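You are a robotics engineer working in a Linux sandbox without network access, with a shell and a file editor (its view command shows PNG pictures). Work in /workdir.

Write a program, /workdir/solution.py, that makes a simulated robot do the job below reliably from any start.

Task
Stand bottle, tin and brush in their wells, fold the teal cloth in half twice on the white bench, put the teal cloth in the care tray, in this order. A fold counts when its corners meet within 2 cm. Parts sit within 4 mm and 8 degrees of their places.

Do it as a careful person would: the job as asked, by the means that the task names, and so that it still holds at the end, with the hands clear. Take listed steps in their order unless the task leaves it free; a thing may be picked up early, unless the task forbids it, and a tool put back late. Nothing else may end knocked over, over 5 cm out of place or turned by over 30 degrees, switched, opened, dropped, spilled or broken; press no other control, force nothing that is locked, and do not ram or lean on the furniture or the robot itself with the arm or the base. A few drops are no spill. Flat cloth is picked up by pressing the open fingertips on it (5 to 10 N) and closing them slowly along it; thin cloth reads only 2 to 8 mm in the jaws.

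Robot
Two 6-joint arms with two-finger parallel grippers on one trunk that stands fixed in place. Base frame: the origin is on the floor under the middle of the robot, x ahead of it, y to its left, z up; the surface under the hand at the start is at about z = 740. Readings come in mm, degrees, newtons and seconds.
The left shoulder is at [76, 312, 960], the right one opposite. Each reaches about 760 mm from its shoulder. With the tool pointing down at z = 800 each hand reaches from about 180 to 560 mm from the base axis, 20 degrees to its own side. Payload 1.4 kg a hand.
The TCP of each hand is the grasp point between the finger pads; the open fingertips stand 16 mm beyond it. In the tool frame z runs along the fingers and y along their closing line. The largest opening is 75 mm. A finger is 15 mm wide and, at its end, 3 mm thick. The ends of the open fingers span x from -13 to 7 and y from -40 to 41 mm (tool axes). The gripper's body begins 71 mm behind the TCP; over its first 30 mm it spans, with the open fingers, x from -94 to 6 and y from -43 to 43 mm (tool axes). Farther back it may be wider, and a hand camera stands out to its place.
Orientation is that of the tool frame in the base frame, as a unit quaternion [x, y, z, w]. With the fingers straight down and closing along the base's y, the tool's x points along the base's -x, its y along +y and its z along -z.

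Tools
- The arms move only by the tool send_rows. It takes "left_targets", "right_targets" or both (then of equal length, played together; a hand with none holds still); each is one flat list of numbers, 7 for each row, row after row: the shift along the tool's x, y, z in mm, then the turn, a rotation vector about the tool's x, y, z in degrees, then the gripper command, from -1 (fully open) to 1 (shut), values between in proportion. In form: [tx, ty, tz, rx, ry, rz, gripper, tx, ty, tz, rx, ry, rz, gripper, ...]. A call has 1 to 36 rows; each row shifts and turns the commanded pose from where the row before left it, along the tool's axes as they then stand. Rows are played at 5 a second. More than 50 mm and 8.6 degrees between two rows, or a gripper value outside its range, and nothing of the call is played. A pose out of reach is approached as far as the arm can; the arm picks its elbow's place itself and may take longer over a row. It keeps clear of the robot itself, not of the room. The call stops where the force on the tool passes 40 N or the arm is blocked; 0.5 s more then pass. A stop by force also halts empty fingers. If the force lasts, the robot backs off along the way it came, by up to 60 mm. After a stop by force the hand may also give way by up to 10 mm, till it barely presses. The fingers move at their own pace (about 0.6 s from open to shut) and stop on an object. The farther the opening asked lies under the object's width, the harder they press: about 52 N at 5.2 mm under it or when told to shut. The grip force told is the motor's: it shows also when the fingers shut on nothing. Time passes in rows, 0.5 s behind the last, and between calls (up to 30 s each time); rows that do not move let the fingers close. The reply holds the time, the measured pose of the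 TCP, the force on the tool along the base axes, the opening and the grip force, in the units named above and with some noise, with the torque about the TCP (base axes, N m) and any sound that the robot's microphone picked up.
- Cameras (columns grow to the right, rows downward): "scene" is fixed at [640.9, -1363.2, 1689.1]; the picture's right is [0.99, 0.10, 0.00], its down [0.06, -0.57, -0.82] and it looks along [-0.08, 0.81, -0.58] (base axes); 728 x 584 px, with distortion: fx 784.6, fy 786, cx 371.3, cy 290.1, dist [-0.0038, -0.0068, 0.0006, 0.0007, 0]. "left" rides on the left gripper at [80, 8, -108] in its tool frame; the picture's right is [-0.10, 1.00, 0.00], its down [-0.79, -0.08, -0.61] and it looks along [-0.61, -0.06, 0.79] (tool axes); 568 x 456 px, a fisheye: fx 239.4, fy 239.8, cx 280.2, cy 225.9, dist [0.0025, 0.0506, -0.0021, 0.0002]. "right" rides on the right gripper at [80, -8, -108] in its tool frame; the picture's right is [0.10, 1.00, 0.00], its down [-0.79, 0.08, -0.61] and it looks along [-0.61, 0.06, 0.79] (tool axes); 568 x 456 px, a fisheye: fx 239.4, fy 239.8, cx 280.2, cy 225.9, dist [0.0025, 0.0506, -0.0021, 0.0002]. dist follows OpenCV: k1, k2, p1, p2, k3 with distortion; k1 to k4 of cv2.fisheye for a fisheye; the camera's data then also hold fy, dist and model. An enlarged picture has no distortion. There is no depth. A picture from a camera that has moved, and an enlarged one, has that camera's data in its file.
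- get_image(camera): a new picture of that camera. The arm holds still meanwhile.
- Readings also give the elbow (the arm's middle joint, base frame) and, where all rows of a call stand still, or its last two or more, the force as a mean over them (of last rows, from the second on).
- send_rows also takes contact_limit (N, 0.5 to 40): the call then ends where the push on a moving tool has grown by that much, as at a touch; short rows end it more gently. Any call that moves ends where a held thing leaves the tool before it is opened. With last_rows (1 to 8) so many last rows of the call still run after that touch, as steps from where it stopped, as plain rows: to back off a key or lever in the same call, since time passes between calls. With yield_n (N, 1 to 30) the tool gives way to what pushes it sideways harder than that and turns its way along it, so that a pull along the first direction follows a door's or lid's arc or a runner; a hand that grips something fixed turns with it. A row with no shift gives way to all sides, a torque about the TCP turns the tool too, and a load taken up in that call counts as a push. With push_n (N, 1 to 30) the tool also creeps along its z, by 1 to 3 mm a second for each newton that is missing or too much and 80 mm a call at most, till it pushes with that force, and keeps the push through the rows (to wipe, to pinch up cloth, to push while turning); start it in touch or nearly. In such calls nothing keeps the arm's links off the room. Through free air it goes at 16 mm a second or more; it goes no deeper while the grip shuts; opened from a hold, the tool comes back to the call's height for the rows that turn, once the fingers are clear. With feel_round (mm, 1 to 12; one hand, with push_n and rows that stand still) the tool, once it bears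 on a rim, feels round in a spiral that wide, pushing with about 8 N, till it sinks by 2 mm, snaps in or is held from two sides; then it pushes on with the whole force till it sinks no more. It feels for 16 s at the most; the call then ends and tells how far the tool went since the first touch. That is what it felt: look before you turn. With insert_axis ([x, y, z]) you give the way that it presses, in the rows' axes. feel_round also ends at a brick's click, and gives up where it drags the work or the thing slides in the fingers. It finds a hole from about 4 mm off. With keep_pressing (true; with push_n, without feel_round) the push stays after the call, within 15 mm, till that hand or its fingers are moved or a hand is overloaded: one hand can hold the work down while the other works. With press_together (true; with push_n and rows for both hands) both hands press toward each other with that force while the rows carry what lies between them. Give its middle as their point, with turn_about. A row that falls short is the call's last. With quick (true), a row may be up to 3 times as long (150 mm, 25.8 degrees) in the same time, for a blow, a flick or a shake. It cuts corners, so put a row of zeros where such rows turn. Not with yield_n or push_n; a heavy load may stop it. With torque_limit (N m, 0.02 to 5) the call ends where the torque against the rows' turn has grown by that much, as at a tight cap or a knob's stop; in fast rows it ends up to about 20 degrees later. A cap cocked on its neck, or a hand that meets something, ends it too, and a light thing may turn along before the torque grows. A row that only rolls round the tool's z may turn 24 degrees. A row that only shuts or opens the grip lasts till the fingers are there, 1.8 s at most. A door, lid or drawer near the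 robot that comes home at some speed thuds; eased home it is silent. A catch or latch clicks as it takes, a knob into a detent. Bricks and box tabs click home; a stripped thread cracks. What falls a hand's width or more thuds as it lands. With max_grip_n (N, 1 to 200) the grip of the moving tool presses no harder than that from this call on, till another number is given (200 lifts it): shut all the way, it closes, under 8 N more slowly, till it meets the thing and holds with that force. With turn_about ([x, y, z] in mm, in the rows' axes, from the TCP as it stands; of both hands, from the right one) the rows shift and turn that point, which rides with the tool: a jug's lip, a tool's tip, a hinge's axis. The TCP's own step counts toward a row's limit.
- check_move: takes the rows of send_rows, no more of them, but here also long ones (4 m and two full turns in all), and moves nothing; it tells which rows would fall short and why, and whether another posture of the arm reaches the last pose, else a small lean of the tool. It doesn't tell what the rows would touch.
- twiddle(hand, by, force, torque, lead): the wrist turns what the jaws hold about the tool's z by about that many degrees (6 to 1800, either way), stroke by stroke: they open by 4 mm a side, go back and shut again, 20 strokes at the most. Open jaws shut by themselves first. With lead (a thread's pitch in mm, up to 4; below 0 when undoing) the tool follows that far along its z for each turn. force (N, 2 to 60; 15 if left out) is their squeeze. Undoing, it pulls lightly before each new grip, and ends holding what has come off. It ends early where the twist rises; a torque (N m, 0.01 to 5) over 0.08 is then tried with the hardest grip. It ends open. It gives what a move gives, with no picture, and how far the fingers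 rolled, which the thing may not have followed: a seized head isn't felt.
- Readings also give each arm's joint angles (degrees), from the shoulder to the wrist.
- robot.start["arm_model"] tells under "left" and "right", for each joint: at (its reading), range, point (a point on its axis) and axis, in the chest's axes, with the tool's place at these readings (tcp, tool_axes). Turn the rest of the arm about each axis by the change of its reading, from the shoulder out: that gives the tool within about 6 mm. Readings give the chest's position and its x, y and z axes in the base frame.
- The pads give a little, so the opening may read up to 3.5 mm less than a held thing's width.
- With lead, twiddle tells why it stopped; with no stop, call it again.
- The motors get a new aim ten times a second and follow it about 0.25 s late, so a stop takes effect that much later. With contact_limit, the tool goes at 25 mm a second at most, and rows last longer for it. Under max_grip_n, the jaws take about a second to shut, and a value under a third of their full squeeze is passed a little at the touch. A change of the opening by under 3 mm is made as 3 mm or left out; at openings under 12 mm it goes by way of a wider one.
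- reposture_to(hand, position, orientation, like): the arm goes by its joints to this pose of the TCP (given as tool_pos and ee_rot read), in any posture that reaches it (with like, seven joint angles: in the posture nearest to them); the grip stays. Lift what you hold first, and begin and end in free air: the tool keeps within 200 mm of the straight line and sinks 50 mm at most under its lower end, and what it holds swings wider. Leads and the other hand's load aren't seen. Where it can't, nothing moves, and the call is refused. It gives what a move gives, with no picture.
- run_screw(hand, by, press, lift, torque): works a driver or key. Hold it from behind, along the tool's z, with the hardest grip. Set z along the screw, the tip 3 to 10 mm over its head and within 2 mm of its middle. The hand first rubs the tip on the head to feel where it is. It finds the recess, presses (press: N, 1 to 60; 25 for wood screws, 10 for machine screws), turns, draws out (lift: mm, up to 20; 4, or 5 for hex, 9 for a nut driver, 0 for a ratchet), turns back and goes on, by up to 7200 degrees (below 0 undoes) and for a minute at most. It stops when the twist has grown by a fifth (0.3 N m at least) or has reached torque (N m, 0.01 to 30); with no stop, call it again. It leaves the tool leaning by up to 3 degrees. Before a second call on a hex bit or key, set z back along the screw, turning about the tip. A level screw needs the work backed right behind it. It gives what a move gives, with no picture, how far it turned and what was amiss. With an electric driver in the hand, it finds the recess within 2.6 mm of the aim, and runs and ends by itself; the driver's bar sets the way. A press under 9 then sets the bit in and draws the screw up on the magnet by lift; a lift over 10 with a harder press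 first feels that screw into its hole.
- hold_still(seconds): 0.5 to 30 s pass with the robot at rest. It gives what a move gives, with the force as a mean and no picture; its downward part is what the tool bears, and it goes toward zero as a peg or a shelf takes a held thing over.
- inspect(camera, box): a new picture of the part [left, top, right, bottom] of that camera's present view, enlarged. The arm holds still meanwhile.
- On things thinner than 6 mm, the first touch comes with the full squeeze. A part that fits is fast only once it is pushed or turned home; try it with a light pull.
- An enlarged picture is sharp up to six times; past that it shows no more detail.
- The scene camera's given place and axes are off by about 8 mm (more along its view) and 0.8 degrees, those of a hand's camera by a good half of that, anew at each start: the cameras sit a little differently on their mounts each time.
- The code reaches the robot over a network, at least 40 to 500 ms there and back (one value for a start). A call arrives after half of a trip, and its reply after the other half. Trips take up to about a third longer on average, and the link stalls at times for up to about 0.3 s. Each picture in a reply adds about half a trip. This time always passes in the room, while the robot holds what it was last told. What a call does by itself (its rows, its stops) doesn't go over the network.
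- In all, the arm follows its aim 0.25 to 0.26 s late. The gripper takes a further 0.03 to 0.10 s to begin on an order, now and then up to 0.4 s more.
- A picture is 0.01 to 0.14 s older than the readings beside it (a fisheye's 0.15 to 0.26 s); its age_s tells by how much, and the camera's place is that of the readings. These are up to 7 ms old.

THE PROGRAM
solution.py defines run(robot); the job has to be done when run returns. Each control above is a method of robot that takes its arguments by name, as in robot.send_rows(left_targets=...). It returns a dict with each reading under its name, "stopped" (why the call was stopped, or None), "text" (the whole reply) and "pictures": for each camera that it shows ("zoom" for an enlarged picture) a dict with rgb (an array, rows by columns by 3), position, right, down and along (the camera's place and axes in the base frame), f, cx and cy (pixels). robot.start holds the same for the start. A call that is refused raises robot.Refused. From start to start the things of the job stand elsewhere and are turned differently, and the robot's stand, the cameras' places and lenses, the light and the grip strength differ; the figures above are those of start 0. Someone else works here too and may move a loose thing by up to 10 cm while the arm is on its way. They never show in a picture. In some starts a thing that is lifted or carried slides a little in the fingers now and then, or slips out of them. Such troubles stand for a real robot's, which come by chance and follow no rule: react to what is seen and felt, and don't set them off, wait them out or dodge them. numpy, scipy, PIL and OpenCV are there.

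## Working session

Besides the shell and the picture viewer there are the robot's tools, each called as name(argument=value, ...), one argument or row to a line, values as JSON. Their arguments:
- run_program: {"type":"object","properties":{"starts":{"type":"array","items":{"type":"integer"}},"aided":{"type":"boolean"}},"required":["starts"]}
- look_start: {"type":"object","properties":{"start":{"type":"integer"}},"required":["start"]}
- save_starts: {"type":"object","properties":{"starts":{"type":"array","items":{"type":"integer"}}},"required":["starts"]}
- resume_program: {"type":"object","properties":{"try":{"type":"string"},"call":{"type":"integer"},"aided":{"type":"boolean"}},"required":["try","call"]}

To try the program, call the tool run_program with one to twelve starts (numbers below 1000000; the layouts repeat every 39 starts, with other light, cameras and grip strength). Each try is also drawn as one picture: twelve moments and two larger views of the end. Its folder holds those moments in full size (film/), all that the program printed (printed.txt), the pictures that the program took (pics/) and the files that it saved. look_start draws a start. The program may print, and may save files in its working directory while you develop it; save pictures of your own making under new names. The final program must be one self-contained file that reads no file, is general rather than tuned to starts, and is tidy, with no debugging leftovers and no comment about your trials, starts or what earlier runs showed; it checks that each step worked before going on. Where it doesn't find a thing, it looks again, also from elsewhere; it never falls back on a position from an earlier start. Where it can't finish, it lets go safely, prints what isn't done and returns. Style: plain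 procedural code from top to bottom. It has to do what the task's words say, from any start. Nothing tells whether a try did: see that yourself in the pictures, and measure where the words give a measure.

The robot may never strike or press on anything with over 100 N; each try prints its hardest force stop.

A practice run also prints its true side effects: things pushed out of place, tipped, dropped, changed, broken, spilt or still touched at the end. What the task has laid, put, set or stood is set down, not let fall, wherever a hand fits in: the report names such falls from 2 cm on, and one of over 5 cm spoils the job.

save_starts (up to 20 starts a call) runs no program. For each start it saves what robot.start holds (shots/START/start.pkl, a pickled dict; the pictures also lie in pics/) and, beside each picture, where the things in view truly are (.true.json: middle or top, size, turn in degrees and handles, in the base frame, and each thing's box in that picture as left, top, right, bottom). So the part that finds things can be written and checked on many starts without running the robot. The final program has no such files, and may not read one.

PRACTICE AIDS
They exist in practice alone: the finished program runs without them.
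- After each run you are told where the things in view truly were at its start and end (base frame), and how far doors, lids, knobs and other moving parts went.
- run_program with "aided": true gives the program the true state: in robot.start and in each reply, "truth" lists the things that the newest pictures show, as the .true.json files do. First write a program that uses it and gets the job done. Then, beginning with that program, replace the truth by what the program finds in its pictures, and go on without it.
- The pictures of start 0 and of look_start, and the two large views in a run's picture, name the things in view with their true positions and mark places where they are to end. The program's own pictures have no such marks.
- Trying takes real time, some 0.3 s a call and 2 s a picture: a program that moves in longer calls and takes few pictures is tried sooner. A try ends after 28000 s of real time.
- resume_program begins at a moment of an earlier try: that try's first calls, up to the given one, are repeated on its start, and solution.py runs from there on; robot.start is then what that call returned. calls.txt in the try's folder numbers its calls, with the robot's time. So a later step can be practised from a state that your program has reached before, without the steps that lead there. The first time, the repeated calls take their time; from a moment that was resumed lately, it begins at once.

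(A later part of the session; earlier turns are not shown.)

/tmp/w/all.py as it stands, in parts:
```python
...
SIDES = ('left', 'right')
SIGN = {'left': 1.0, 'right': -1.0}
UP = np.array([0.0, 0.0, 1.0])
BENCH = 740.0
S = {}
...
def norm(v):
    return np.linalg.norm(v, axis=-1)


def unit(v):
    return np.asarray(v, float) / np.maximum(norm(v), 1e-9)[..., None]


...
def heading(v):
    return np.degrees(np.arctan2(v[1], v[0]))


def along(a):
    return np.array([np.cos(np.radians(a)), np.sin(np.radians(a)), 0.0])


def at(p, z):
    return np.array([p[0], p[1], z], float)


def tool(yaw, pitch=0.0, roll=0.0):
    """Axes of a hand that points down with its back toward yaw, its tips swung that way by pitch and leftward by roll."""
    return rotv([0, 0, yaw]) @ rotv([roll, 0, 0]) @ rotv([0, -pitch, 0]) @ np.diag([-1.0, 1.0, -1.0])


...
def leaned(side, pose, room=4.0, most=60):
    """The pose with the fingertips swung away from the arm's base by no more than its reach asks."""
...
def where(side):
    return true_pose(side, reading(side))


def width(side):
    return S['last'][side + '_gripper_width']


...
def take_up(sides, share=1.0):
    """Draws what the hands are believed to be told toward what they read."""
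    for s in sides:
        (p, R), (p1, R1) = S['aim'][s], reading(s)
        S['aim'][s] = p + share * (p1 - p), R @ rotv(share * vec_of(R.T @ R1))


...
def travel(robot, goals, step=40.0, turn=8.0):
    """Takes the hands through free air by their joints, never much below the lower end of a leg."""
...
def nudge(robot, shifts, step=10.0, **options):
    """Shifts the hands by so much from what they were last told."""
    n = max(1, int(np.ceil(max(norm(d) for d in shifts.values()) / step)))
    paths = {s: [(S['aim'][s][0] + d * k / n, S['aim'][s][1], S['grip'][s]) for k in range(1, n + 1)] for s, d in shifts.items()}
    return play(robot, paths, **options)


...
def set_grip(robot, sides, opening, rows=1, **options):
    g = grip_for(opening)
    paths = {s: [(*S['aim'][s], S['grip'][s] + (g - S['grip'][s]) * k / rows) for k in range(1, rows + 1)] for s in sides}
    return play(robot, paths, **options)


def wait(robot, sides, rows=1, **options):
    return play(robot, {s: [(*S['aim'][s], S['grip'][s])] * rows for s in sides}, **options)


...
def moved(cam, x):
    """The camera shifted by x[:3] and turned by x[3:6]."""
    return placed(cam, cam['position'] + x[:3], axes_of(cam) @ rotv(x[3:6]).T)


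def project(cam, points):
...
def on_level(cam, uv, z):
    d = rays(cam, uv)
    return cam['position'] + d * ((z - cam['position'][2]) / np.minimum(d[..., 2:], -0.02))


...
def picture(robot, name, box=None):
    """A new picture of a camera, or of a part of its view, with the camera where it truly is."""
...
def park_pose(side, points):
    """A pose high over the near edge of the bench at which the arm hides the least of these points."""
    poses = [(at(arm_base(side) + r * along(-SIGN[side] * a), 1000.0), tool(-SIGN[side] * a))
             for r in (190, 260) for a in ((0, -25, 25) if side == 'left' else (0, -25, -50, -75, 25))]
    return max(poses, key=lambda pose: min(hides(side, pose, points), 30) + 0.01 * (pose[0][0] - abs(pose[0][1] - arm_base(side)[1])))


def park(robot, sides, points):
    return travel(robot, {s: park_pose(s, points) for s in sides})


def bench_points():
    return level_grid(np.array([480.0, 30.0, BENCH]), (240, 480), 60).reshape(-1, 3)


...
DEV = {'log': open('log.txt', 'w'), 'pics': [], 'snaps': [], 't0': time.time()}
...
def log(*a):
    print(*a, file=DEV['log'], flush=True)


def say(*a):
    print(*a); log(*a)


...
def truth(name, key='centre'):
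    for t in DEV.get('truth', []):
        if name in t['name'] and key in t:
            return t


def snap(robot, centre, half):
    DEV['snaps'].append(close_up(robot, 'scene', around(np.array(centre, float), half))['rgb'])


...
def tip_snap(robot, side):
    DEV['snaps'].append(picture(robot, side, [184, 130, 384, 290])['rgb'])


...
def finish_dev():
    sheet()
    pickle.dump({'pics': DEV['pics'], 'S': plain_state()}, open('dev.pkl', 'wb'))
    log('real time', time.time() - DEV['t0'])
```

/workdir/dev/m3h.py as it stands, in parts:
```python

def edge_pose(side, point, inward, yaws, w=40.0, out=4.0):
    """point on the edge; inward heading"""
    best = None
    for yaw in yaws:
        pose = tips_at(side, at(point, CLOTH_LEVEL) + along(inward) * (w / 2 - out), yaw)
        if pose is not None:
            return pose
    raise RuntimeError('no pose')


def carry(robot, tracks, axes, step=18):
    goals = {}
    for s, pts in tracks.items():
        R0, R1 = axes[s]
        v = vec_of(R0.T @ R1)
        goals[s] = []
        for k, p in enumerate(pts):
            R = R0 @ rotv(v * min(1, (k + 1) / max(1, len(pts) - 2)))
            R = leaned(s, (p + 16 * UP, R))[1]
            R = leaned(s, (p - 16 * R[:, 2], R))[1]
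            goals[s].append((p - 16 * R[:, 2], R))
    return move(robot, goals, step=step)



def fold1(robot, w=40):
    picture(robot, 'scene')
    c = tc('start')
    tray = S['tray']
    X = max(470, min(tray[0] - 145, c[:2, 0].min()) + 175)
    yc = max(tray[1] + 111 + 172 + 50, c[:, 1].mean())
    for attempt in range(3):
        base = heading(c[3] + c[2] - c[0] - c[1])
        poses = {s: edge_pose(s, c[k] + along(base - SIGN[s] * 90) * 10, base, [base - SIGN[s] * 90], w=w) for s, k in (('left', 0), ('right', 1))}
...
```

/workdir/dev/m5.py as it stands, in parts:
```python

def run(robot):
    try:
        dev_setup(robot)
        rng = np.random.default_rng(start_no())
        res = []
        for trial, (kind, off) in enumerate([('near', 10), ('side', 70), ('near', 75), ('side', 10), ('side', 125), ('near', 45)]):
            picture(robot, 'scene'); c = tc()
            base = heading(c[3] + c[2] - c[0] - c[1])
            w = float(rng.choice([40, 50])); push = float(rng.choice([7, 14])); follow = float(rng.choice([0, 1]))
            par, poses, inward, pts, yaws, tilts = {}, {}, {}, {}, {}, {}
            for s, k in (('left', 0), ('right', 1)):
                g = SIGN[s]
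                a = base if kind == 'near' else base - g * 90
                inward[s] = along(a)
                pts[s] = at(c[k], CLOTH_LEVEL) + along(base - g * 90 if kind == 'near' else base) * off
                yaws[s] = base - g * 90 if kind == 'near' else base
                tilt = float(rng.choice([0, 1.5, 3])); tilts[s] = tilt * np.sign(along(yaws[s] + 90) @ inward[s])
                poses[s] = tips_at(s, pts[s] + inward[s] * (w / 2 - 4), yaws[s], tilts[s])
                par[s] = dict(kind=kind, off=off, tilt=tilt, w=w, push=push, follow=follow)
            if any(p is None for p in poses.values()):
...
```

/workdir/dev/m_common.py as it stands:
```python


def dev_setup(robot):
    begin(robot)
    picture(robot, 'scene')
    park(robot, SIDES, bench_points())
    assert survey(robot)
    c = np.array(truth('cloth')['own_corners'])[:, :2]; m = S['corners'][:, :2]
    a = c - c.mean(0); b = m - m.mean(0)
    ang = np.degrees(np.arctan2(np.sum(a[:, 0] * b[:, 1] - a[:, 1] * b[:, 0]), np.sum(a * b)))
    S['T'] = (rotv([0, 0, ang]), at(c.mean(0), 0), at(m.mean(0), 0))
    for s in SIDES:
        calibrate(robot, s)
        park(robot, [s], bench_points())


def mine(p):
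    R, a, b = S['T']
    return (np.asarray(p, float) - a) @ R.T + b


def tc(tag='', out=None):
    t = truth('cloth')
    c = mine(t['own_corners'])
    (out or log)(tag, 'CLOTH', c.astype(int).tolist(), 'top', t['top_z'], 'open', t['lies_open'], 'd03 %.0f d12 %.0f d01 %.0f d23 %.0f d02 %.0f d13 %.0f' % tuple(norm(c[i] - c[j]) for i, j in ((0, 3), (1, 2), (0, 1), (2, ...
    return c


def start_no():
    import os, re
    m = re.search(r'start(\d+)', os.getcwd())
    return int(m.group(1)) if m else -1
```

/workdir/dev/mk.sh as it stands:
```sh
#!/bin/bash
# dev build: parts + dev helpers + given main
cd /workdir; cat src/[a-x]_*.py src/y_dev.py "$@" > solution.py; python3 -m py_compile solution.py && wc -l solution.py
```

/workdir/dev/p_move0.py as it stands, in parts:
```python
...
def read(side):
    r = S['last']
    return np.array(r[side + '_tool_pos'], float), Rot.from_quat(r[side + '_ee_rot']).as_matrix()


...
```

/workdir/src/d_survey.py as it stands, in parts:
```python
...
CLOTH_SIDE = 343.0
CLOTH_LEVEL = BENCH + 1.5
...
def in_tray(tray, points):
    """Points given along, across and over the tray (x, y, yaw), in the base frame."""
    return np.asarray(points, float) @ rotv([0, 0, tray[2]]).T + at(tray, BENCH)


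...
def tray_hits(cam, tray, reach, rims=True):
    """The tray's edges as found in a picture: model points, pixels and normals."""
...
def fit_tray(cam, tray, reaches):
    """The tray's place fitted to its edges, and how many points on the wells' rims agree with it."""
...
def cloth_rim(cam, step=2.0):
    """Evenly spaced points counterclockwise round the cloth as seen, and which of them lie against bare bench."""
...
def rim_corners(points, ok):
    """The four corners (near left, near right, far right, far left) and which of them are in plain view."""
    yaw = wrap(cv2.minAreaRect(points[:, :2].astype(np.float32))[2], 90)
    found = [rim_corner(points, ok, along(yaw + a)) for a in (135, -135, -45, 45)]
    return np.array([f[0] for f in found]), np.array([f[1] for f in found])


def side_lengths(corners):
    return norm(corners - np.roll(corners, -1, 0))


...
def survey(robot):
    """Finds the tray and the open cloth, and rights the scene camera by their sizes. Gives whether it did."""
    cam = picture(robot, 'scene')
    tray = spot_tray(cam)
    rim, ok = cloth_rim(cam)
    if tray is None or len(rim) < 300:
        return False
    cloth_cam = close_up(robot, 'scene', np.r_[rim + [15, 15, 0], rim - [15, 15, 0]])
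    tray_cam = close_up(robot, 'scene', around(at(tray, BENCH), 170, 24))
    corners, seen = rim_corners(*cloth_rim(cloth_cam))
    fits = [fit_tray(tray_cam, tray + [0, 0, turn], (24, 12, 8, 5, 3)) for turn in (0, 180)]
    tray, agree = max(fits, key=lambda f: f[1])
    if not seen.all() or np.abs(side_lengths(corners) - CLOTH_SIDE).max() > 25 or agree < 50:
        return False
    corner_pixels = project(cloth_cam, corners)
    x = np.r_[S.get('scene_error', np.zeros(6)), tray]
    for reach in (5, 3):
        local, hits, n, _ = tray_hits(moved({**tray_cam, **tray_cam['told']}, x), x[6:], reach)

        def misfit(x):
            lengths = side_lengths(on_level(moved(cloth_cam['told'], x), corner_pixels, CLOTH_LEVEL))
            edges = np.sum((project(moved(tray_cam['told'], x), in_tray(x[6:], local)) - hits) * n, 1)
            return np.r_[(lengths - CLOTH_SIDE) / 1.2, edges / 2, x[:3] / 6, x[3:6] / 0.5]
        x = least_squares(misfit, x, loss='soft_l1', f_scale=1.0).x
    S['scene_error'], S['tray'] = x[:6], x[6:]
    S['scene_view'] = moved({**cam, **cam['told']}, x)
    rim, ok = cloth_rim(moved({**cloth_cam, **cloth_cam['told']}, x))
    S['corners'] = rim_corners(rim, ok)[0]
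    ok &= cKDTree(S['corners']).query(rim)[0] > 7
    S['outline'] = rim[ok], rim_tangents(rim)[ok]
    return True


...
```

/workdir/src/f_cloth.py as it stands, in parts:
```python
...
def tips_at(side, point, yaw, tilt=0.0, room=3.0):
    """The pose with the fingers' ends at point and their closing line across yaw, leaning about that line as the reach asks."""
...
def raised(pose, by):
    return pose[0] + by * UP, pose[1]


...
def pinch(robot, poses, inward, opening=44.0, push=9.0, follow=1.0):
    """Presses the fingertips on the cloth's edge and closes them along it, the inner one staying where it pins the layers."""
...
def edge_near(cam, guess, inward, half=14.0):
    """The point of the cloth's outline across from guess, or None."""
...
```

View /workdir/dev/last.png

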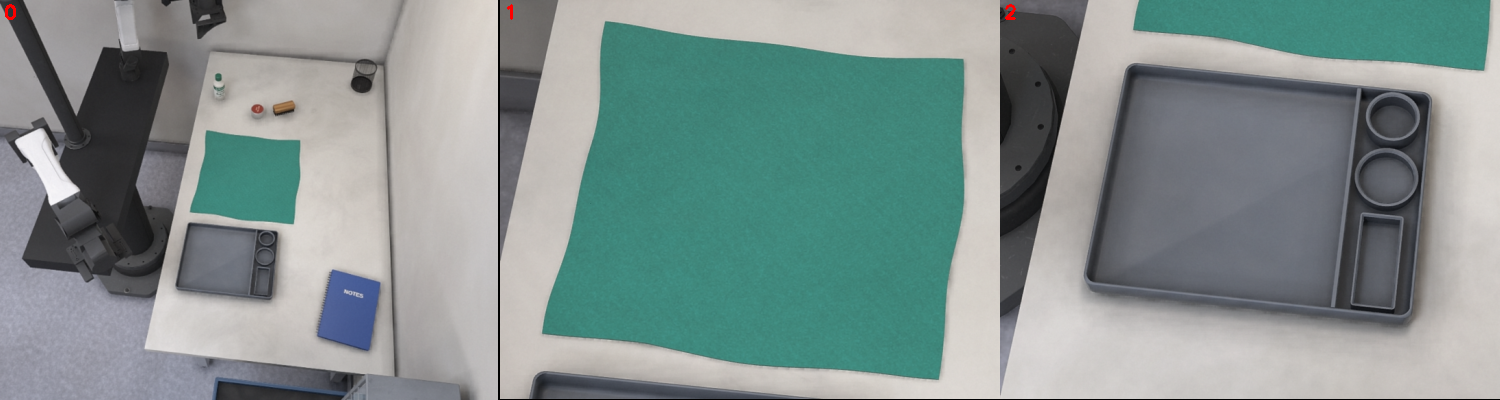

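```bash
cd /workdir; python3 - <<'EOF'
s=open('src/d_survey.py').read()
old=s[s.index("    corners, seen = rim_corners(*cloth_rim(cloth_cam))"):s.index("    S['scene_error'], S['tray'] = x[:6], x[6:]")]
new='''    corners, seen = rim_corners(*cloth_rim(cloth_cam))
    if not seen.all() or np.abs(side_lengths(corners) - CLOTH_SIDE).max() > 40:
        return False
    corner_pixels, tray_pixel = project(cloth_cam, corners), project(cam, at(tray, BENCH + 14))

    def cloth_misfit(x):
        lengths = side_lengths(on_level(moved(cloth_cam['told'], x), corner_pixels, CLOTH_LEVEL))
        return np.r_[(lengths - CLOTH_SIDE) / 1.2, x[:3] / 8, x[3:6] / 0.5]
    x = least_squares(cloth_misfit, np.zeros(6), loss='soft_l1').x
    tray[:2] = on_level(moved(cam['told'], x), tray_pixel, BENCH + 14)[:2]
    fits = [fit_tray(moved({**tray_cam, **tray_cam['told']}, x), tray + [0, 0, turn], (24, 12, 8, 5, 3)) for turn in (0, 180)]
    tray, agree = max(fits, key=lambda f: f[1])
    if agree < 30:
        return False
    x = np.r_[x, tray]
    for reach in (5, 3):
        local, hits, n, _ = tray_hits(moved({**tray_cam, **tray_cam['told']}, x), x[6:], reach)
        x = least_squares(lambda x: np.r_[cloth_misfit(x), np.sum((project(moved(tray_cam['told'], x), in_tray(x[6:], local)) - hits) * n, 1) / 2],
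                          x, loss='soft_l1').x
    log('survey', agree, x, cloth_misfit(x)[:4])  #DEV
'''
s=s.replace(old,new)
open('src/d_survey.py','w').write(s)
EOF
dev/mk.sh dev/m_common.py dev/m5.py
```

```text
1017 solution.py
```

run_program(
  starts=[117,21,60,99,23,62,39,78],
  aided=true,
)

```text
start 117: the program ran to its end; ended at 184 s after 146 calls; force stops 0; side effects: none; picture: runs/013_start117/film.png
truly, at the start (base frame, mm): polish bottle middle [370.0, 341.0, 797.0], turned 27.0 degrees; wax tin middle [521.0, 272.0, 756.0], turned -97.0 degrees; upholstery brush middle [617.0, 298.0, 758.0], turned 25.0 degrees; teal cloth middle [520.0, -2.0, 741.0], its own corners [[344.0, 177.0, 741.0], [345.0, -167.0, 741.0], [687.0, -173.0, 741.0], [686.0, 170.0, 741.0]], 100% lying open; white bench top [645.0, -15.0, 740.0], turned -90.0 degrees; care tray top [461.0, -325.0, 744.0], turned -90.0 degrees; care tray middle [495.0, -325.0, 752.0], turned -90.0 degrees
truly, at the end (base frame, mm): polish bottle middle [370.0, 341.0, 797.0], turned 27.0 degrees; wax tin middle [521.0, 272.0, 756.0], turned -97.0 degrees; upholstery brush middle [617.0, 298.0, 758.0], turned 25.0 degrees; teal cloth middle [523.0, -2.0, 743.0], its own corners [[368.0, 164.0, 751.0], [382.0, -160.0, 741.0], [677.0, -172.0, 741.0], [677.0, 172.0, 741.0]], 90% lying open; white bench top [645.0, -15.0, 740.0], turned -90.0 degrees; care tray top [461.0, -325.0, 744.0], turned -90.0 degrees; care tray middle [495.0, -325.0, 752.0], turned -90.0 degrees

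start 21: the program ran to its end; ended at 177 s after 146 calls; force stops 1, the hardest at 40 N; side effects: none; picture: runs/013_start21/film.png
truly, at the start (base frame, mm): polish bottle middle [577.0, 257.0, 797.0], turned 112.0 degrees; wax tin middle [477.0, 225.0, 756.0], turned 60.0 degrees; upholstery brush middle [390.0, 304.0, 758.0], turned 172.0 degrees; teal cloth middle [516.0, -1.0, 741.0], its own corners [[321.0, 155.0, 741.0], [362.0, -186.0, 741.0], [702.0, -151.0, 741.0], [661.0, 190.0, 741.0]], 100% lying open; white bench top [645.0, -15.0, 740.0], turned -90.0 degrees; care tray top [461.0, -325.0, 744.0], turned -90.0 degrees; care tray middle [495.0, -325.0, 752.0], turned -90.0 degrees
truly, at the end (base frame, mm): polish bottle middle [577.0, 257.0, 797.0], turned 112.0 degrees; wax tin middle [477.0, 225.0, 756.0], turned 60.0 degrees; teal cloth middle [494.0, -14.0, 742.0], its own corners [[310.0, 126.0, 749.0], [360.0, -192.0, 741.0], [686.0, -152.0, 741.0], [619.0, 185.0, 741.0]], 97% lying open; white bench top [645.0, -15.0, 740.0], turned -90.0 degrees; care tray top [461.0, -325.0, 744.0], turned -90.0 degrees; care tray middle [495.0, -325.0, 752.0], turned -90.0 degrees

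start 60: the program ran to its end; ended at 182 s after 148 calls; force stops 0; side effects: none; picture: runs/013_start60/film.png
truly, at the start (base frame, mm): polish bottle middle [577.0, 257.0, 797.0], turned 112.0 degrees; wax tin middle [477.0, 225.0, 756.0], turned 60.0 degrees; upholstery brush middle [390.0, 304.0, 758.0], turned 172.0 degrees; teal cloth middle [516.0, -1.0, 741.0], its own corners [[321.0, 155.0, 741.0], [362.0, -186.0, 741.0], [702.0, -151.0, 741.0], [661.0, 190.0, 741.0]], 100% lying open; white bench top [645.0, -15.0, 740.0], turned -90.0 degrees; care tray top [461.0, -325.0, 744.0], turned -90.0 degrees; care tray middle [495.0, -325.0, 752.0], turned -90.0 degrees
truly, at the end (base frame, mm): polish bottle middle [577.0, 257.0, 797.0], turned 112.0 degrees; wax tin middle [477.0, 225.0, 756.0], turned 60.0 degrees; upholstery brush middle [390.0, 304.0, 758.0], turned 172.0 degrees; teal cloth middle [502.0, -10.0, 743.0], its own corners [[341.0, 139.0, 755.0], [356.0, -179.0, 741.0], [666.0, -166.0, 741.0], [643.0, 176.0, 741.0]], 91% lying open; white bench top [645.0, -15.0, 740.0], turned -90.0 degrees; care tray top [461.0, -325.0, 744.0], turned -90.0 degrees; care tray middle [495.0, -325.0, 752.0], turned -90.0 degrees

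start 99: the program ran to its end; ended at 181 s after 146 calls; force stops 0; side effects: none; picture: runs/013_start99/film.png
truly, at the start (base frame, mm): polish bottle middle [577.0, 257.0, 797.0], turned 112.0 degrees; wax tin middle [477.0, 225.0, 756.0], turned 60.0 degrees; upholstery brush middle [390.0, 304.0, 758.0], turned 172.0 degrees; teal cloth middle [516.0, -1.0, 741.0], its own corners [[321.0, 155.0, 741.0], [362.0, -186.0, 741.0], [702.0, -151.0, 741.0], [661.0, 190.0, 741.0]], 100% lying open; white bench top [645.0, -15.0, 740.0], turned -90.0 degrees; care tray top [461.0, -325.0, 744.0], turned -90.0 degrees; care tray middle [495.0, -325.0, 752.0], turned -90.0 degrees
truly, at the end (base frame, mm): polish bottle middle [577.0, 257.0, 797.0], turned 112.0 degrees; wax tin middle [477.0, 225.0, 756.0], turned 60.0 degrees; upholstery brush middle [390.0, 304.0, 758.0], turned 172.0 degrees; teal cloth middle [517.0, -5.0, 742.0], its own corners [[335.0, 141.0, 743.0], [376.0, -179.0, 741.0], [700.0, -153.0, 741.0], [653.0, 188.0, 741.0]], 96% lying open; white bench top [645.0, -15.0, 740.0], turned -90.0 degrees; care tray top [461.0, -325.0, 744.0], turned -90.0 degrees; care tray middle [495.0, -325.0, 752.0], turned -90.0 degrees

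start 23: the program ran to its end; ended at 188 s after 143 calls; force stops 0; side effects: none; picture: runs/013_start23/film.png
truly, at the start (base frame, mm): polish bottle middle [605.0, 286.0, 797.0], turned -81.0 degrees; wax tin middle [478.0, 248.0, 756.0], turned 78.0 degrees; upholstery brush middle [364.0, 285.0, 758.0], turned -42.0 degrees; teal cloth middle [464.0, -17.0, 741.0], its own corners [[286.0, 159.0, 741.0], [291.0, -184.0, 741.0], [633.0, -186.0, 741.0], [628.0, 157.0, 741.0]], 100% lying open; white bench top [545.0, -15.0, 740.0], turned -90.0 degrees; care tray top [361.0, -325.0, 744.0], turned -90.0 degrees; care tray middle [395.0, -325.0, 752.0], turned -90.0 degrees
truly, at the end (base frame, mm): polish bottle middle [605.0, 286.0, 797.0], turned -81.0 degrees; wax tin middle [478.0, 248.0, 756.0], turned 78.0 degrees; upholstery brush middle [364.0, 285.0, 758.0], turned -42.0 degrees; teal cloth middle [433.0, -18.0, 742.0], its own corners [[270.0, 141.0, 754.0], [284.0, -177.0, 741.0], [602.0, -182.0, 741.0], [581.0, 161.0, 741.0]], 95% lying open; white bench top [545.0, -15.0, 740.0], turned -90.0 degrees; care tray top [361.0, -325.0, 744.0], turned -90.0 degrees; care tray middle [395.0, -325.0, 752.0], turned -90.0 degrees

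start 62: the program ran to its end; ended at 184 s after 140 calls; force stops 0; side effects: none; picture: runs/013_start62/film.png
truly, at the start (base frame, mm): polish bottle middle [605.0, 286.0, 797.0], turned -81.0 degrees; wax tin middle [478.0, 248.0, 756.0], turned 78.0 degrees; upholstery brush middle [364.0, 285.0, 758.0], turned -42.0 degrees; teal cloth middle [464.0, -17.0, 741.0], its own corners [[286.0, 159.0, 741.0], [291.0, -184.0, 741.0], [633.0, -186.0, 741.0], [628.0, 157.0, 741.0]], 100% lying open; white bench top [545.0, -15.0, 740.0], turned -90.0 degrees; care tray top [361.0, -325.0, 744.0], turned -90.0 degrees; care tray middle [395.0, -325.0, 752.0], turned -90.0 degrees
truly, at the end (base frame, mm): polish bottle middle [605.0, 286.0, 797.0], turned -81.0 degrees; wax tin middle [478.0, 248.0, 756.0], turned 78.0 degrees; upholstery brush middle [364.0, 285.0, 758.0], turned -42.0 degrees; teal cloth middle [454.0, -19.0, 742.0], its own corners [[291.0, 150.0, 742.0], [284.0, -173.0, 744.0], [617.0, -190.0, 741.0], [614.0, 154.0, 741.0]], 98% lying open; white bench top [545.0, -15.0, 740.0], turned -90.0 degrees; care tray top [361.0, -325.0, 744.0], turned -90.0 degrees; care tray middle [395.0, -325.0, 752.0], turned -90.0 degrees

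start 39: the program ran to its end; ended at 200 s after 144 calls; force stops 0; side effects: none; picture: runs/013_start39/film.png
truly, at the start (base frame, mm): polish bottle middle [370.0, 341.0, 797.0], turned 27.0 degrees; wax tin middle [521.0, 271.0, 756.0], turned -97.0 degrees; upholstery brush middle [617.0, 298.0, 758.0], turned 25.0 degrees; teal cloth middle [520.0, -2.0, 741.0], its own corners [[345.0, 176.0, 741.0], [345.0, -167.0, 741.0], [687.0, -173.0, 741.0], [686.0, 170.0, 741.0]], 100% lying open; white bench top [645.0, -15.0, 740.0], turned -90.0 degrees; care tray top [461.0, -325.0, 744.0], turned -90.0 degrees; care tray middle [495.0, -325.0, 752.0], turned -90.0 degrees
truly, at the end (base frame, mm): wax tin middle [521.0, 271.0, 756.0], turned -97.0 degrees; upholstery brush middle [617.0, 298.0, 758.0], turned 25.0 degrees; teal cloth middle [509.0, -1.0, 742.0], its own corners [[351.0, 170.0, 741.0], [343.0, -152.0, 741.0], [672.0, -171.0, 741.0], [669.0, 172.0, 741.0]], 98% lying open; white bench top [645.0, -15.0, 740.0], turned -90.0 degrees; care tray top [461.0, -325.0, 744.0], turned -90.0 degrees; care tray middle [495.0, -325.0, 752.0], turned -90.0 degrees

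start 78: the program ran to its end; ended at 192 s after 149 calls; force stops 0; side effects: none; picture: runs/013_start78/film.png
truly, at the start (base frame, mm): polish bottle middle [370.0, 341.0, 797.0], turned 27.0 degrees; wax tin middle [521.0, 271.0, 756.0], turned -97.0 degrees; upholstery brush middle [617.0, 298.0, 758.0], turned 25.0 degrees; teal cloth middle [520.0, -2.0, 741.0], its own corners [[345.0, 176.0, 741.0], [345.0, -167.0, 741.0], [687.0, -173.0, 741.0], [686.0, 170.0, 741.0]], 100% lying open; white bench top [645.0, -15.0, 740.0], turned -90.0 degrees; care tray top [461.0, -325.0, 744.0], turned -90.0 degrees; care tray middle [495.0, -325.0, 752.0], turned -90.0 degrees
truly, at the end (base frame, mm): polish bottle middle [370.0, 341.0, 797.0], turned 27.0 degrees; wax tin middle [521.0, 271.0, 756.0], turned -97.0 degrees; upholstery brush middle [617.0, 298.0, 758.0], turned 25.0 degrees; teal cloth middle [500.0, -6.0, 742.0], its own corners [[357.0, 169.0, 752.0], [332.0, -156.0, 741.0], [657.0, -177.0, 741.0], [656.0, 166.0, 741.0]], 94% lying open; white bench top [645.0, -15.0, 740.0], turned -90.0 degrees; care tray top [461.0, -325.0, 744.0], turned -90.0 degrees; care tray middle [495.0, -325.0, 752.0], turned -90.0 degrees
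```

```bash
cd /workdir; grep -h -E "^survey|real" runs/013_*/log.txt; python3 - <<'EOF'
import pickle,glob,collections
import numpy as np
R=[]
for f in glob.glob('runs/013_*/res.pkl'):
    R+=pickle.load(open(f,'rb'))
print(len(R),'seen',np.round(np.percentile([x['seen'] for x in R if x['seen'] is not None],[0,10,50,90,100]),1),sum(x['seen'] is None for x in R))
for keys in (['tilt'],['follow','tilt'],['push','tilt'],['w','tilt'],['kind','off'],['follow','push','w']):
    d=collections.defaultdict(list)
    for x in R: d[tuple(x[k] for k in keys)].append(x['width']>0.5)
    print(keys,{k:f'{sum(v)}/{len(v)}' for k,v in sorted(d.items())})
for f in (0,1):
    print(f,'drift/(w/2)',np.round(np.percentile([x['drift']/x['w']*2 for x in R if x['follow']==f and x['width']>.5],[0,10,50,90,100]),2),'width',np.percentile([x['width'] for x in R if x['follow']==f and x['width']>.5],[0,10,50,90,100]))
EOF
```

```text
survey 200 [  -0.     0.   -13.1   -1.6   -0.4   -0.   489.8 -346.7    0.4] [ 0.2 -0.7 -0.2 -0.7]
real time 452.7062861919403
survey 200 [   0.     0.    -2.5   -0.7   -0.    -0.   487.8 -326.5    0.3] [ 0.  -0.4  0.5 -0.4]
real time 470.10736322402954
survey 200 [   0.     0.     0.8   -0.5    0.4    0.   387.  -326.9    0.6] [ 2.  -0.7  0.9 -0.4]
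real time 461.6176121234894
survey 200 [   0.    -0.    -2.2   -0.4   -0.4    0.   482.  -329.5    0.5] [ 1.  -1.2  0.8 -1. ]
real time 509.74858045578003
survey 200 [  -0.     0.     9.1   -0.1    0.6   -0.   505.5 -308.3   -1.5] [ 0.7 -1.   1.  -0.7]
real time 489.76161313056946
survey 198 [  -0.    -0.    -5.9    0.4   -0.2    0.   401.4 -330.1   -0.6] [ 2.1 -1.3  1.7 -0.6]
real time 452.5839343070984
survey 200 [  -0.     0.     2.4   -0.2    0.7   -0.   504.5 -333.2   -0.1] [ 0.9 -0.6  0.6 -0.7]
real time 516.9061715602875
survey 199 [  -0.     0.    -3.7    0.4   -0.5   -0.   503.2 -314.5   -0.6] [ 0.5 -1.   0.7 -0.5]
real time 476.2007403373718
96 seen [-28.5 -13.1  -1.5   2.6   6.7] 0
['tilt'] {(0.0,): '30/32', (1.5,): '35/35', (3.0,): '25/29'}
['follow', 'tilt'] {(0.0, 0.0): '18/20', (0.0, 1.5): '20/20', (0.0, 3.0): '10/12', (1.0, 0.0): '12/12', (1.0, 1.5): '15/15', (1.0, 3.0): '15/17'}
['push', 'tilt'] {(7.0, 0.0): '12/13', (7.0, 1.5): '16/16', (7.0, 3.0): '8/9', (14.0, 0.0): '18/19', (14.0, 1.5): '19/19', (14.0, 3.0): '17/20'}
['w', 'tilt'] {(40.0, 0.0): '20/21', (40.0, 1.5): '16/16', (40.0, 3.0): '15/17', (50.0, 0.0): '10/11', (50.0, 1.5): '19/19', (50.0, 3.0): '10/12'}
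['kind', 'off'] {('near', 10): '16/16', ('near', 45): '15/16', ('near', 75): '11/16', ('side', 10): '16/16', ('side', 70): '16/16', ('side', 125): '16/16'}
['follow', 'push', 'w'] {(0.0, 7.0, 40.0): '11/12', (0.0, 7.0, 50.0): '10/10', (0.0, 14.0, 40.0): '16/16', (0.0, 14.0, 50.0): '11/14', (1.0, 7.0, 40.0): '3/4', (1.0, 7.0, 50.0): '12/12', (1.0, 14.0, 40.0): '21/22', (1.0, 14.0, 50.0): '6/6'}
0 drift/(w/2) [-0.18  0.19  0.48  0.88  1.07] width [1.9  2.2  2.8  3.46 4.  ]
1 drift/(w/2) [0.65 0.74 0.88 1.17 2.44] width [ 1.6   2.2   2.8   3.99 10.3 ]
```

```bash
cd /workdir; grep -B5 -A2 -E "force|blocked" runs/013_start21/log.txt | cut -c1-230 | head -14; grep -h "^pressed" runs/013_start{60,23}/log.txt | sed 's/array//g' | cut -c1-150 | head -12
python3 - <<'EOF'
s=open('/workdir/dev/m3h.py').read()
head=s[:s.index('def edge_pose')]+s[s.index('def carry'):s.index('def fold1')]
open('/workdir/dev/m6h.py','w').write(head+'''
def grab(robot, edges, w, push, tilt, out=4.0, first=False, look=True):
    """edges: side -> (point, inward, yaw)"""
    def pose_of(s, p):
        _, inward, yaw = edges[s]
        return tips_at(s, at(p, CLOTH_LEVEL) + inward * (w / 2 - out), yaw, tilt * np.sign(along(yaw + 90) @ inward))
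    poses = {s: pose_of(s, e[0]) for s, e in edges.items()}
    travel(robot, {s: ([leaned(s, (at(poses[s][0], 930), poses[s][1]))] if first else []) + [leaned(s, raised(poses[s], 45))] for s in edges})
    for s, e in edges.items():
        p = edge_near(picture(robot, s), e[0], e[1], 9)
        log('edge seen', None if p is None else p - e[0])
        if p is not None: poses[s] = pose_of(s, p)
    pinch(robot, poses, {s: e[1] for s, e in edges.items()}, w, push)
    for s in edges: S.setdefault('bite', {})[s] = (where(s)[0] - poses[s][0]) @ edges[s][1] + w / 2 - out
    log('widths', [width(s) for s in edges], 'bite', S['bite'])
    return poses


def lift_off(robot, sides, by=32):
    nudge(robot, {s: by * UP for s in sides}, step=8); take_up(sides)


def fold1(robot, w=40, pat=False):
    picture(robot, 'scene')
    c = tc('start')
    tray = S['tray']
    X = max(470, min(tray[0] - 145, c[:2, 0].min()) + 175)
    yc = max(tray[1] + 111 + 172 + 50, c[:, 1].mean())
    base = heading(c[3] + c[2] - c[0] - c[1])
    grab(robot, {s: (c[k] + along(base - SIGN[s] * 90) * 10, along(base), base - SIGN[s] * 90) for s, k in (('left', 0), ('right', 1))}, w, 9, 1.5, first=True)
    lift_off(robot, SIDES)
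    say('w1', [width(s) for s in SIDES])
    tips = {s: where(s)[0] + 16 * where(s)[1][:, 2] for s in SIDES}
    half = norm(tips['left'] - tips['right']) / 2 - 1
    Rs = {s: where(s)[1] for s in SIDES}
    up = {s: tool(-SIGN[s] * 90) for s in SIDES}
    x0 = (tips['left'][0] + tips['right'][0]) / 2
    carry(robot, {s: [np.array([(x0 + X - 250) / 2, yc + SIGN[s] * half, BENCH + 80]), np.array([X - 250, yc + SIGN[s] * half, BENCH + 120])] for s in SIDES}, {s: (Rs[s], up[s]) for s in SIDES})
    picture(robot, 'scene')
    c = tc('dragged'); log('X', X, 'yc', yc)
    u = np.cross(unit(c[3] - c[2]), UP); u[2] = 0; base = heading(u)
    mid = (c[2] + c[3]) / 2
    end = {s: tool(base - SIGN[s] * 90) for s in SIDES}
    b = w - 2
    tracks = {s: [at(mid + u * (a - b) + along(base + 90) * SIGN[s] * half, BENCH + h) for a, h in ((-155, 136), (-85, 104), (-29, 52), (-4, 16), (0, 7))] for s in SIDES}
    carry(robot, tracks, {s: (up[s], end[s]) for s in SIDES})
    at_release = {s: where(s)[0] + 16 * where(s)[1][:, 2] for s in SIDES}
    set_grip(robot, SIDES, 24)
    nudge(robot, {s: u * (b + 2) + 1 * UP for s in SIDES}, step=6)
    if pat:
        nudge(robot, {s: -6 * UP for s in SIDES}, step=2); wait(robot, SIDES, 3)
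    nudge(robot, {s: 60 * UP for s in SIDES}, step=12)
    travel(robot, {'left': park_pose('left', bench_points())})
    travel(robot, {'right': leaned('right', (np.array([X - 150, yc - 330, 900]), tool(0)))})
    snap(robot, [X - 86, yc, 740], 180)
    c = tc('fold1', say); log('rel', c[0] - at_release['left'], c[1] - at_release['right'])
    return c


def fold2(robot, c, across=86, w=46, push=10, tilt=2.5, roll=0):
    s = 'right'; tray = S['tray']
    for attempt in range(3):
        v = unit(at(c[3] - c[2], 0)); base = heading(v)
        p = at(c[2] + along(base + 90) * across, CLOTH_LEVEL)
        grab(robot, {s: (p, v, base - 90)}, w, push, tilt)
        say('w2', width(s)); tip_snap(robot, s)
        if width(s) > 3.3: break
        lift_off(robot, [s], 18); set_grip(robot, [s], 30); lift_off(robot, [s], 40); picture(robot, 'scene'); c = tc('miss'); tilt += 1; w += 4
    lift_off(robot, [s])
    Y = max(tray[1] + 111 + 215, min(120, c[3][1]))
    tip = where(s)[0]
    R = tool(base - 90)
    carry(robot, {s: [np.array([tip[0], (tip[1] + Y - 250) / 2, BENCH + 80]), np.array([tip[0], Y - 250, BENCH + 120])]}, {s: (where(s)[1], R)})
    picture(robot, 'scene')
    c = tc('dragged2')
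    mid = (c[0] + c[3]) / 2 + along(base + 90) * across
    b = w - 5
    R1 = tool(base - 90, 0, -roll)
    carry(robot, {s: [at(mid + v * (a - b), BENCH + h) for a, h in ((-155, 136), (-85, 104), (-29, 52), (-4, 19), (0, 11))]}, {s: (R, R1)})
    snap(robot, mid - v * 86, 130)
    tc('down2'); rel = where(s)[0] + 16 * where(s)[1][:, 2]
    set_grip(robot, [s], 24)
    nudge(robot, {s: v * (b + 2) + 1 * UP}, step=6)
    nudge(robot, {s: 70 * UP - 25 * v}, step=12)
    park(robot, [s], bench_points())
    snap(robot, mid - v * 86, 120)
    c = tc('fold2', say); log('rel2', c[1] - rel, c[2] - rel)
    return c, v


def stow(robot, c, v, w=40, push=10, tilt=4, across=86):
    s = 'right'; base = heading(v)
    goal = in_tray(S['tray'], [-34, 0, 4])
    grab(robot, {s: (at(c.mean(0) + along(base + 90) * across - v * 172, CLOTH_LEVEL), v, base - 90)}, w, push, tilt, out=5)
    say('w3', width(s)); snap(robot, c.mean(0) + [-86, -86, 0], 130); tc('pinched')
    lift_off(robot, [s])
    R = tool(0); tip = where(s)[0]
    y = np.array([0, 1.0, 0])
    carry(robot, {s: [at(tip, BENCH + 55), np.array([goal[0], tip[1] - 30, BENCH + 70]), goal + 40 * y + 65 * UP]}, {s: (where(s)[1], R)}, step=14)
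    snap(robot, goal + 100 * y, 150)
    carry(robot, {s: [goal - (92 - w + 12) * y + 50 * UP, goal - (92 - w + 12) * y + 12 * UP]}, {s: (R, R)}, step=12)
    snap(robot, goal, 130)
    tc('in')
    set_grip(robot, [s], 24)
    nudge(robot, {s: 70 * UP}, step=12)
    park(robot, [s], bench_points())
    snap(robot, goal, 130)
    c = tc('tray', say); log('goal', goal, 'mid', mine(truth('cloth')['centre']))
''')
open('/workdir/dev/m6.py','w').write('''

def run(robot):
    try:
        dev_setup(robot)
        n = start_no(); k = n // 39 % 6
        c = fold1(robot, (40, 34)[k % 2], pat=k >= 3)
        c, v = fold2(robot, c, *[(86, 46, 10, 2.5, 0), (86, 40, 10, 3, 25), (75, 46, 14, 2.5, 0), (86, 46, 10, 2.5, 25), (75, 40, 14, 3, 25), (86, 52, 10, 2.5, 0)][k])
        stow(robot, c, v, *[(40, 10, 4), (50, 10, 4), (40, 15, 4), (32, 15, 5), (50, 15, 3), (60, 10, 3)][k])
    finally:
        finish_dev()
''')
EOF
dev/mk.sh dev/m_common.py dev/m6h.py dev/m6.py
```

```text
     TEXT ['right hand out of reach, approached as far as the arm can: row 9 (row 9: the arm would meet the other arm; short by 4.0 mm and 5.0 degrees)']
  #78 picture left 
  #79 picture right 
  #80 t101.7 l n1 p[351.2  91.5 795.5] d[ 5.6 15.7 -5.4] dR[-0.1  1.2 16.7] F[ 0.9 -0.8 -0.6] w49.9 g0.1  
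  #80 t101.7 r n1 p[ 388.  -134.   792.5] d[  9.7 -13.4  -7.9] dR[  1.4   1.1 -19.7] F[1.5 0.6 0.1] w50.2 g0.1  
  #81 t102.4 l n3 p[351.4  91.6 795.2] d[ 7.5 22.5 33.3] dR[-0.3  1.7 24. ] F[ 0.1  1.2 -0.2] w49.9 g0.2  stopped in row 1 (left hand): the arm was blocked (arm near the other arm); the commanded pose is now the measured one
  #81 t102.4 r n3 p[ 387.9 -134.3  792.2] d[ 22.6 -18.7  29.7] dR[  2.    1.6 -28.3] F[-0.1  0.  -0.8] w50.2 g0.0  stopped in row 1 (left hand): the arm was blocked (arm near the other arm); the commanded pose is now the measured 
     TEXT ['left hand out of reach, approached as far as the arm can: row 1 (row 1: the arm would meet the other arm; short by 7.0 mm and 1.0 degrees)', 'right hand out of reach, approached as far as the arm can: row 1 (row 1: the
  #82 t103.2 l n5 p[351.7  91.6 795.3] d[ 7.1 20.2 30. ] dR[-0.3  1.1 16.8] F[-0.5  0.5  0.3] w49.9 g0.1  stopped in row 2 (left hand): the arm was blocked (arm near the other arm); the commanded pose is now the measured one
  #82 t103.2 r n5 p[ 387.6 -134.7  791.8] d[ 20.1 -17.2  26.4] dR[  1.4   1.1 -19.8] F[-0.3  0.  -0.3] w50.2 g0.1  stopped in row 2 (left hand): the arm was blocked (arm near the other arm); the commanded pose is now the measured 
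     TEXT ['stops so far: 2']
  #83 t105.2 l n7 p[354.1  89.1 758.9] d[  2.5  -2.6 -36.4] dR[-0.2 -0.1 -0. ] F[-0.2  0.5  3.6] w49.9 g0.3 {'push_n': 14.0} 
--
  #95 picture left 
pressed [(([ 0.5,  0.1, -1.7]), ([ 0. , -0.1, -0. ])), (([ 0.8,  0.1, -0. ]), ([ 0.2, -0.1, -0.3]))]
pressed [(([-2. , -0.3, -3.1]), ([-0. ,  0.7, -0.2])), (([ 3.6,  0.8, -1.6]), ([-0.2, -0.3,  0.1]))]
pressed [(([ 6.8, 11.3, -0.3]), ([  1.2,   0.2, -30.1])), (([ 23.9, -17.2,   0.6]), ([-2.3, -0.1, 36.7]))]
pressed [(([ 0.5, -1.5, -2.2]), ([-0.1, -0. , -0.1])), (([-0.6,  0.7, -0.1]), ([0.4, 0.2, 0.1]))]
pressed [(([ 1.3, -1.6, -3.6]), ([0.7, 0. , 0.3])), (([ 1.1, -0.7, -2.7]), ([ 0.2,  0.6, -0.3]))]
pressed [(([ 0.9, -0.9, -1.5]), ([-0.2, -0.2, -0.1])), (([8.5, 3.8, 1.6]), ([ 0.2, -0. ,  5.7]))]
pressed [(([ 2. , -0.9, -0.4]), ([-0.1,  0.2, -0.1])), (([ 1.5,  0.3, -0.2]), ([0.3, 0.6, 0.1]))]
pressed [(([ 3.6, -1.4, -0.3]), ([ 0.2, -0.4,  0.1])), (([ 4.4,  1.3, -1.6]), ([-0.1, -0.4, -0. ]))]
pressed [(([ 8. , 26.2,  2. ]), ([ -1.1,   2.8, -22.6])), (([ 17.7, -24.6,   0.7]), ([-0. ,  1.5, 29.1]))]
pressed [(([-0.2, -0.7, -0. ]), ([-0.2,  0.1, -0.2])), (([ 0.3,  1. , -0.6]), ([ 0. ,  0.1, -0.3]))]
pressed [(([ 0.8, -0.8, -0.2]), ([-0., -0.,  0.])), (([ 1.6,  0.3, -0.9]), ([-0.1, -0.4, -0.2]))]
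pressed [(([ 1.6, -1.1,  1.1]), ([-0.3, -0.4, -0.1])), (([11.4,  2.7,  0.9]), ([-0.2, -0.6, 13.8]))]
1110 solution.py
```

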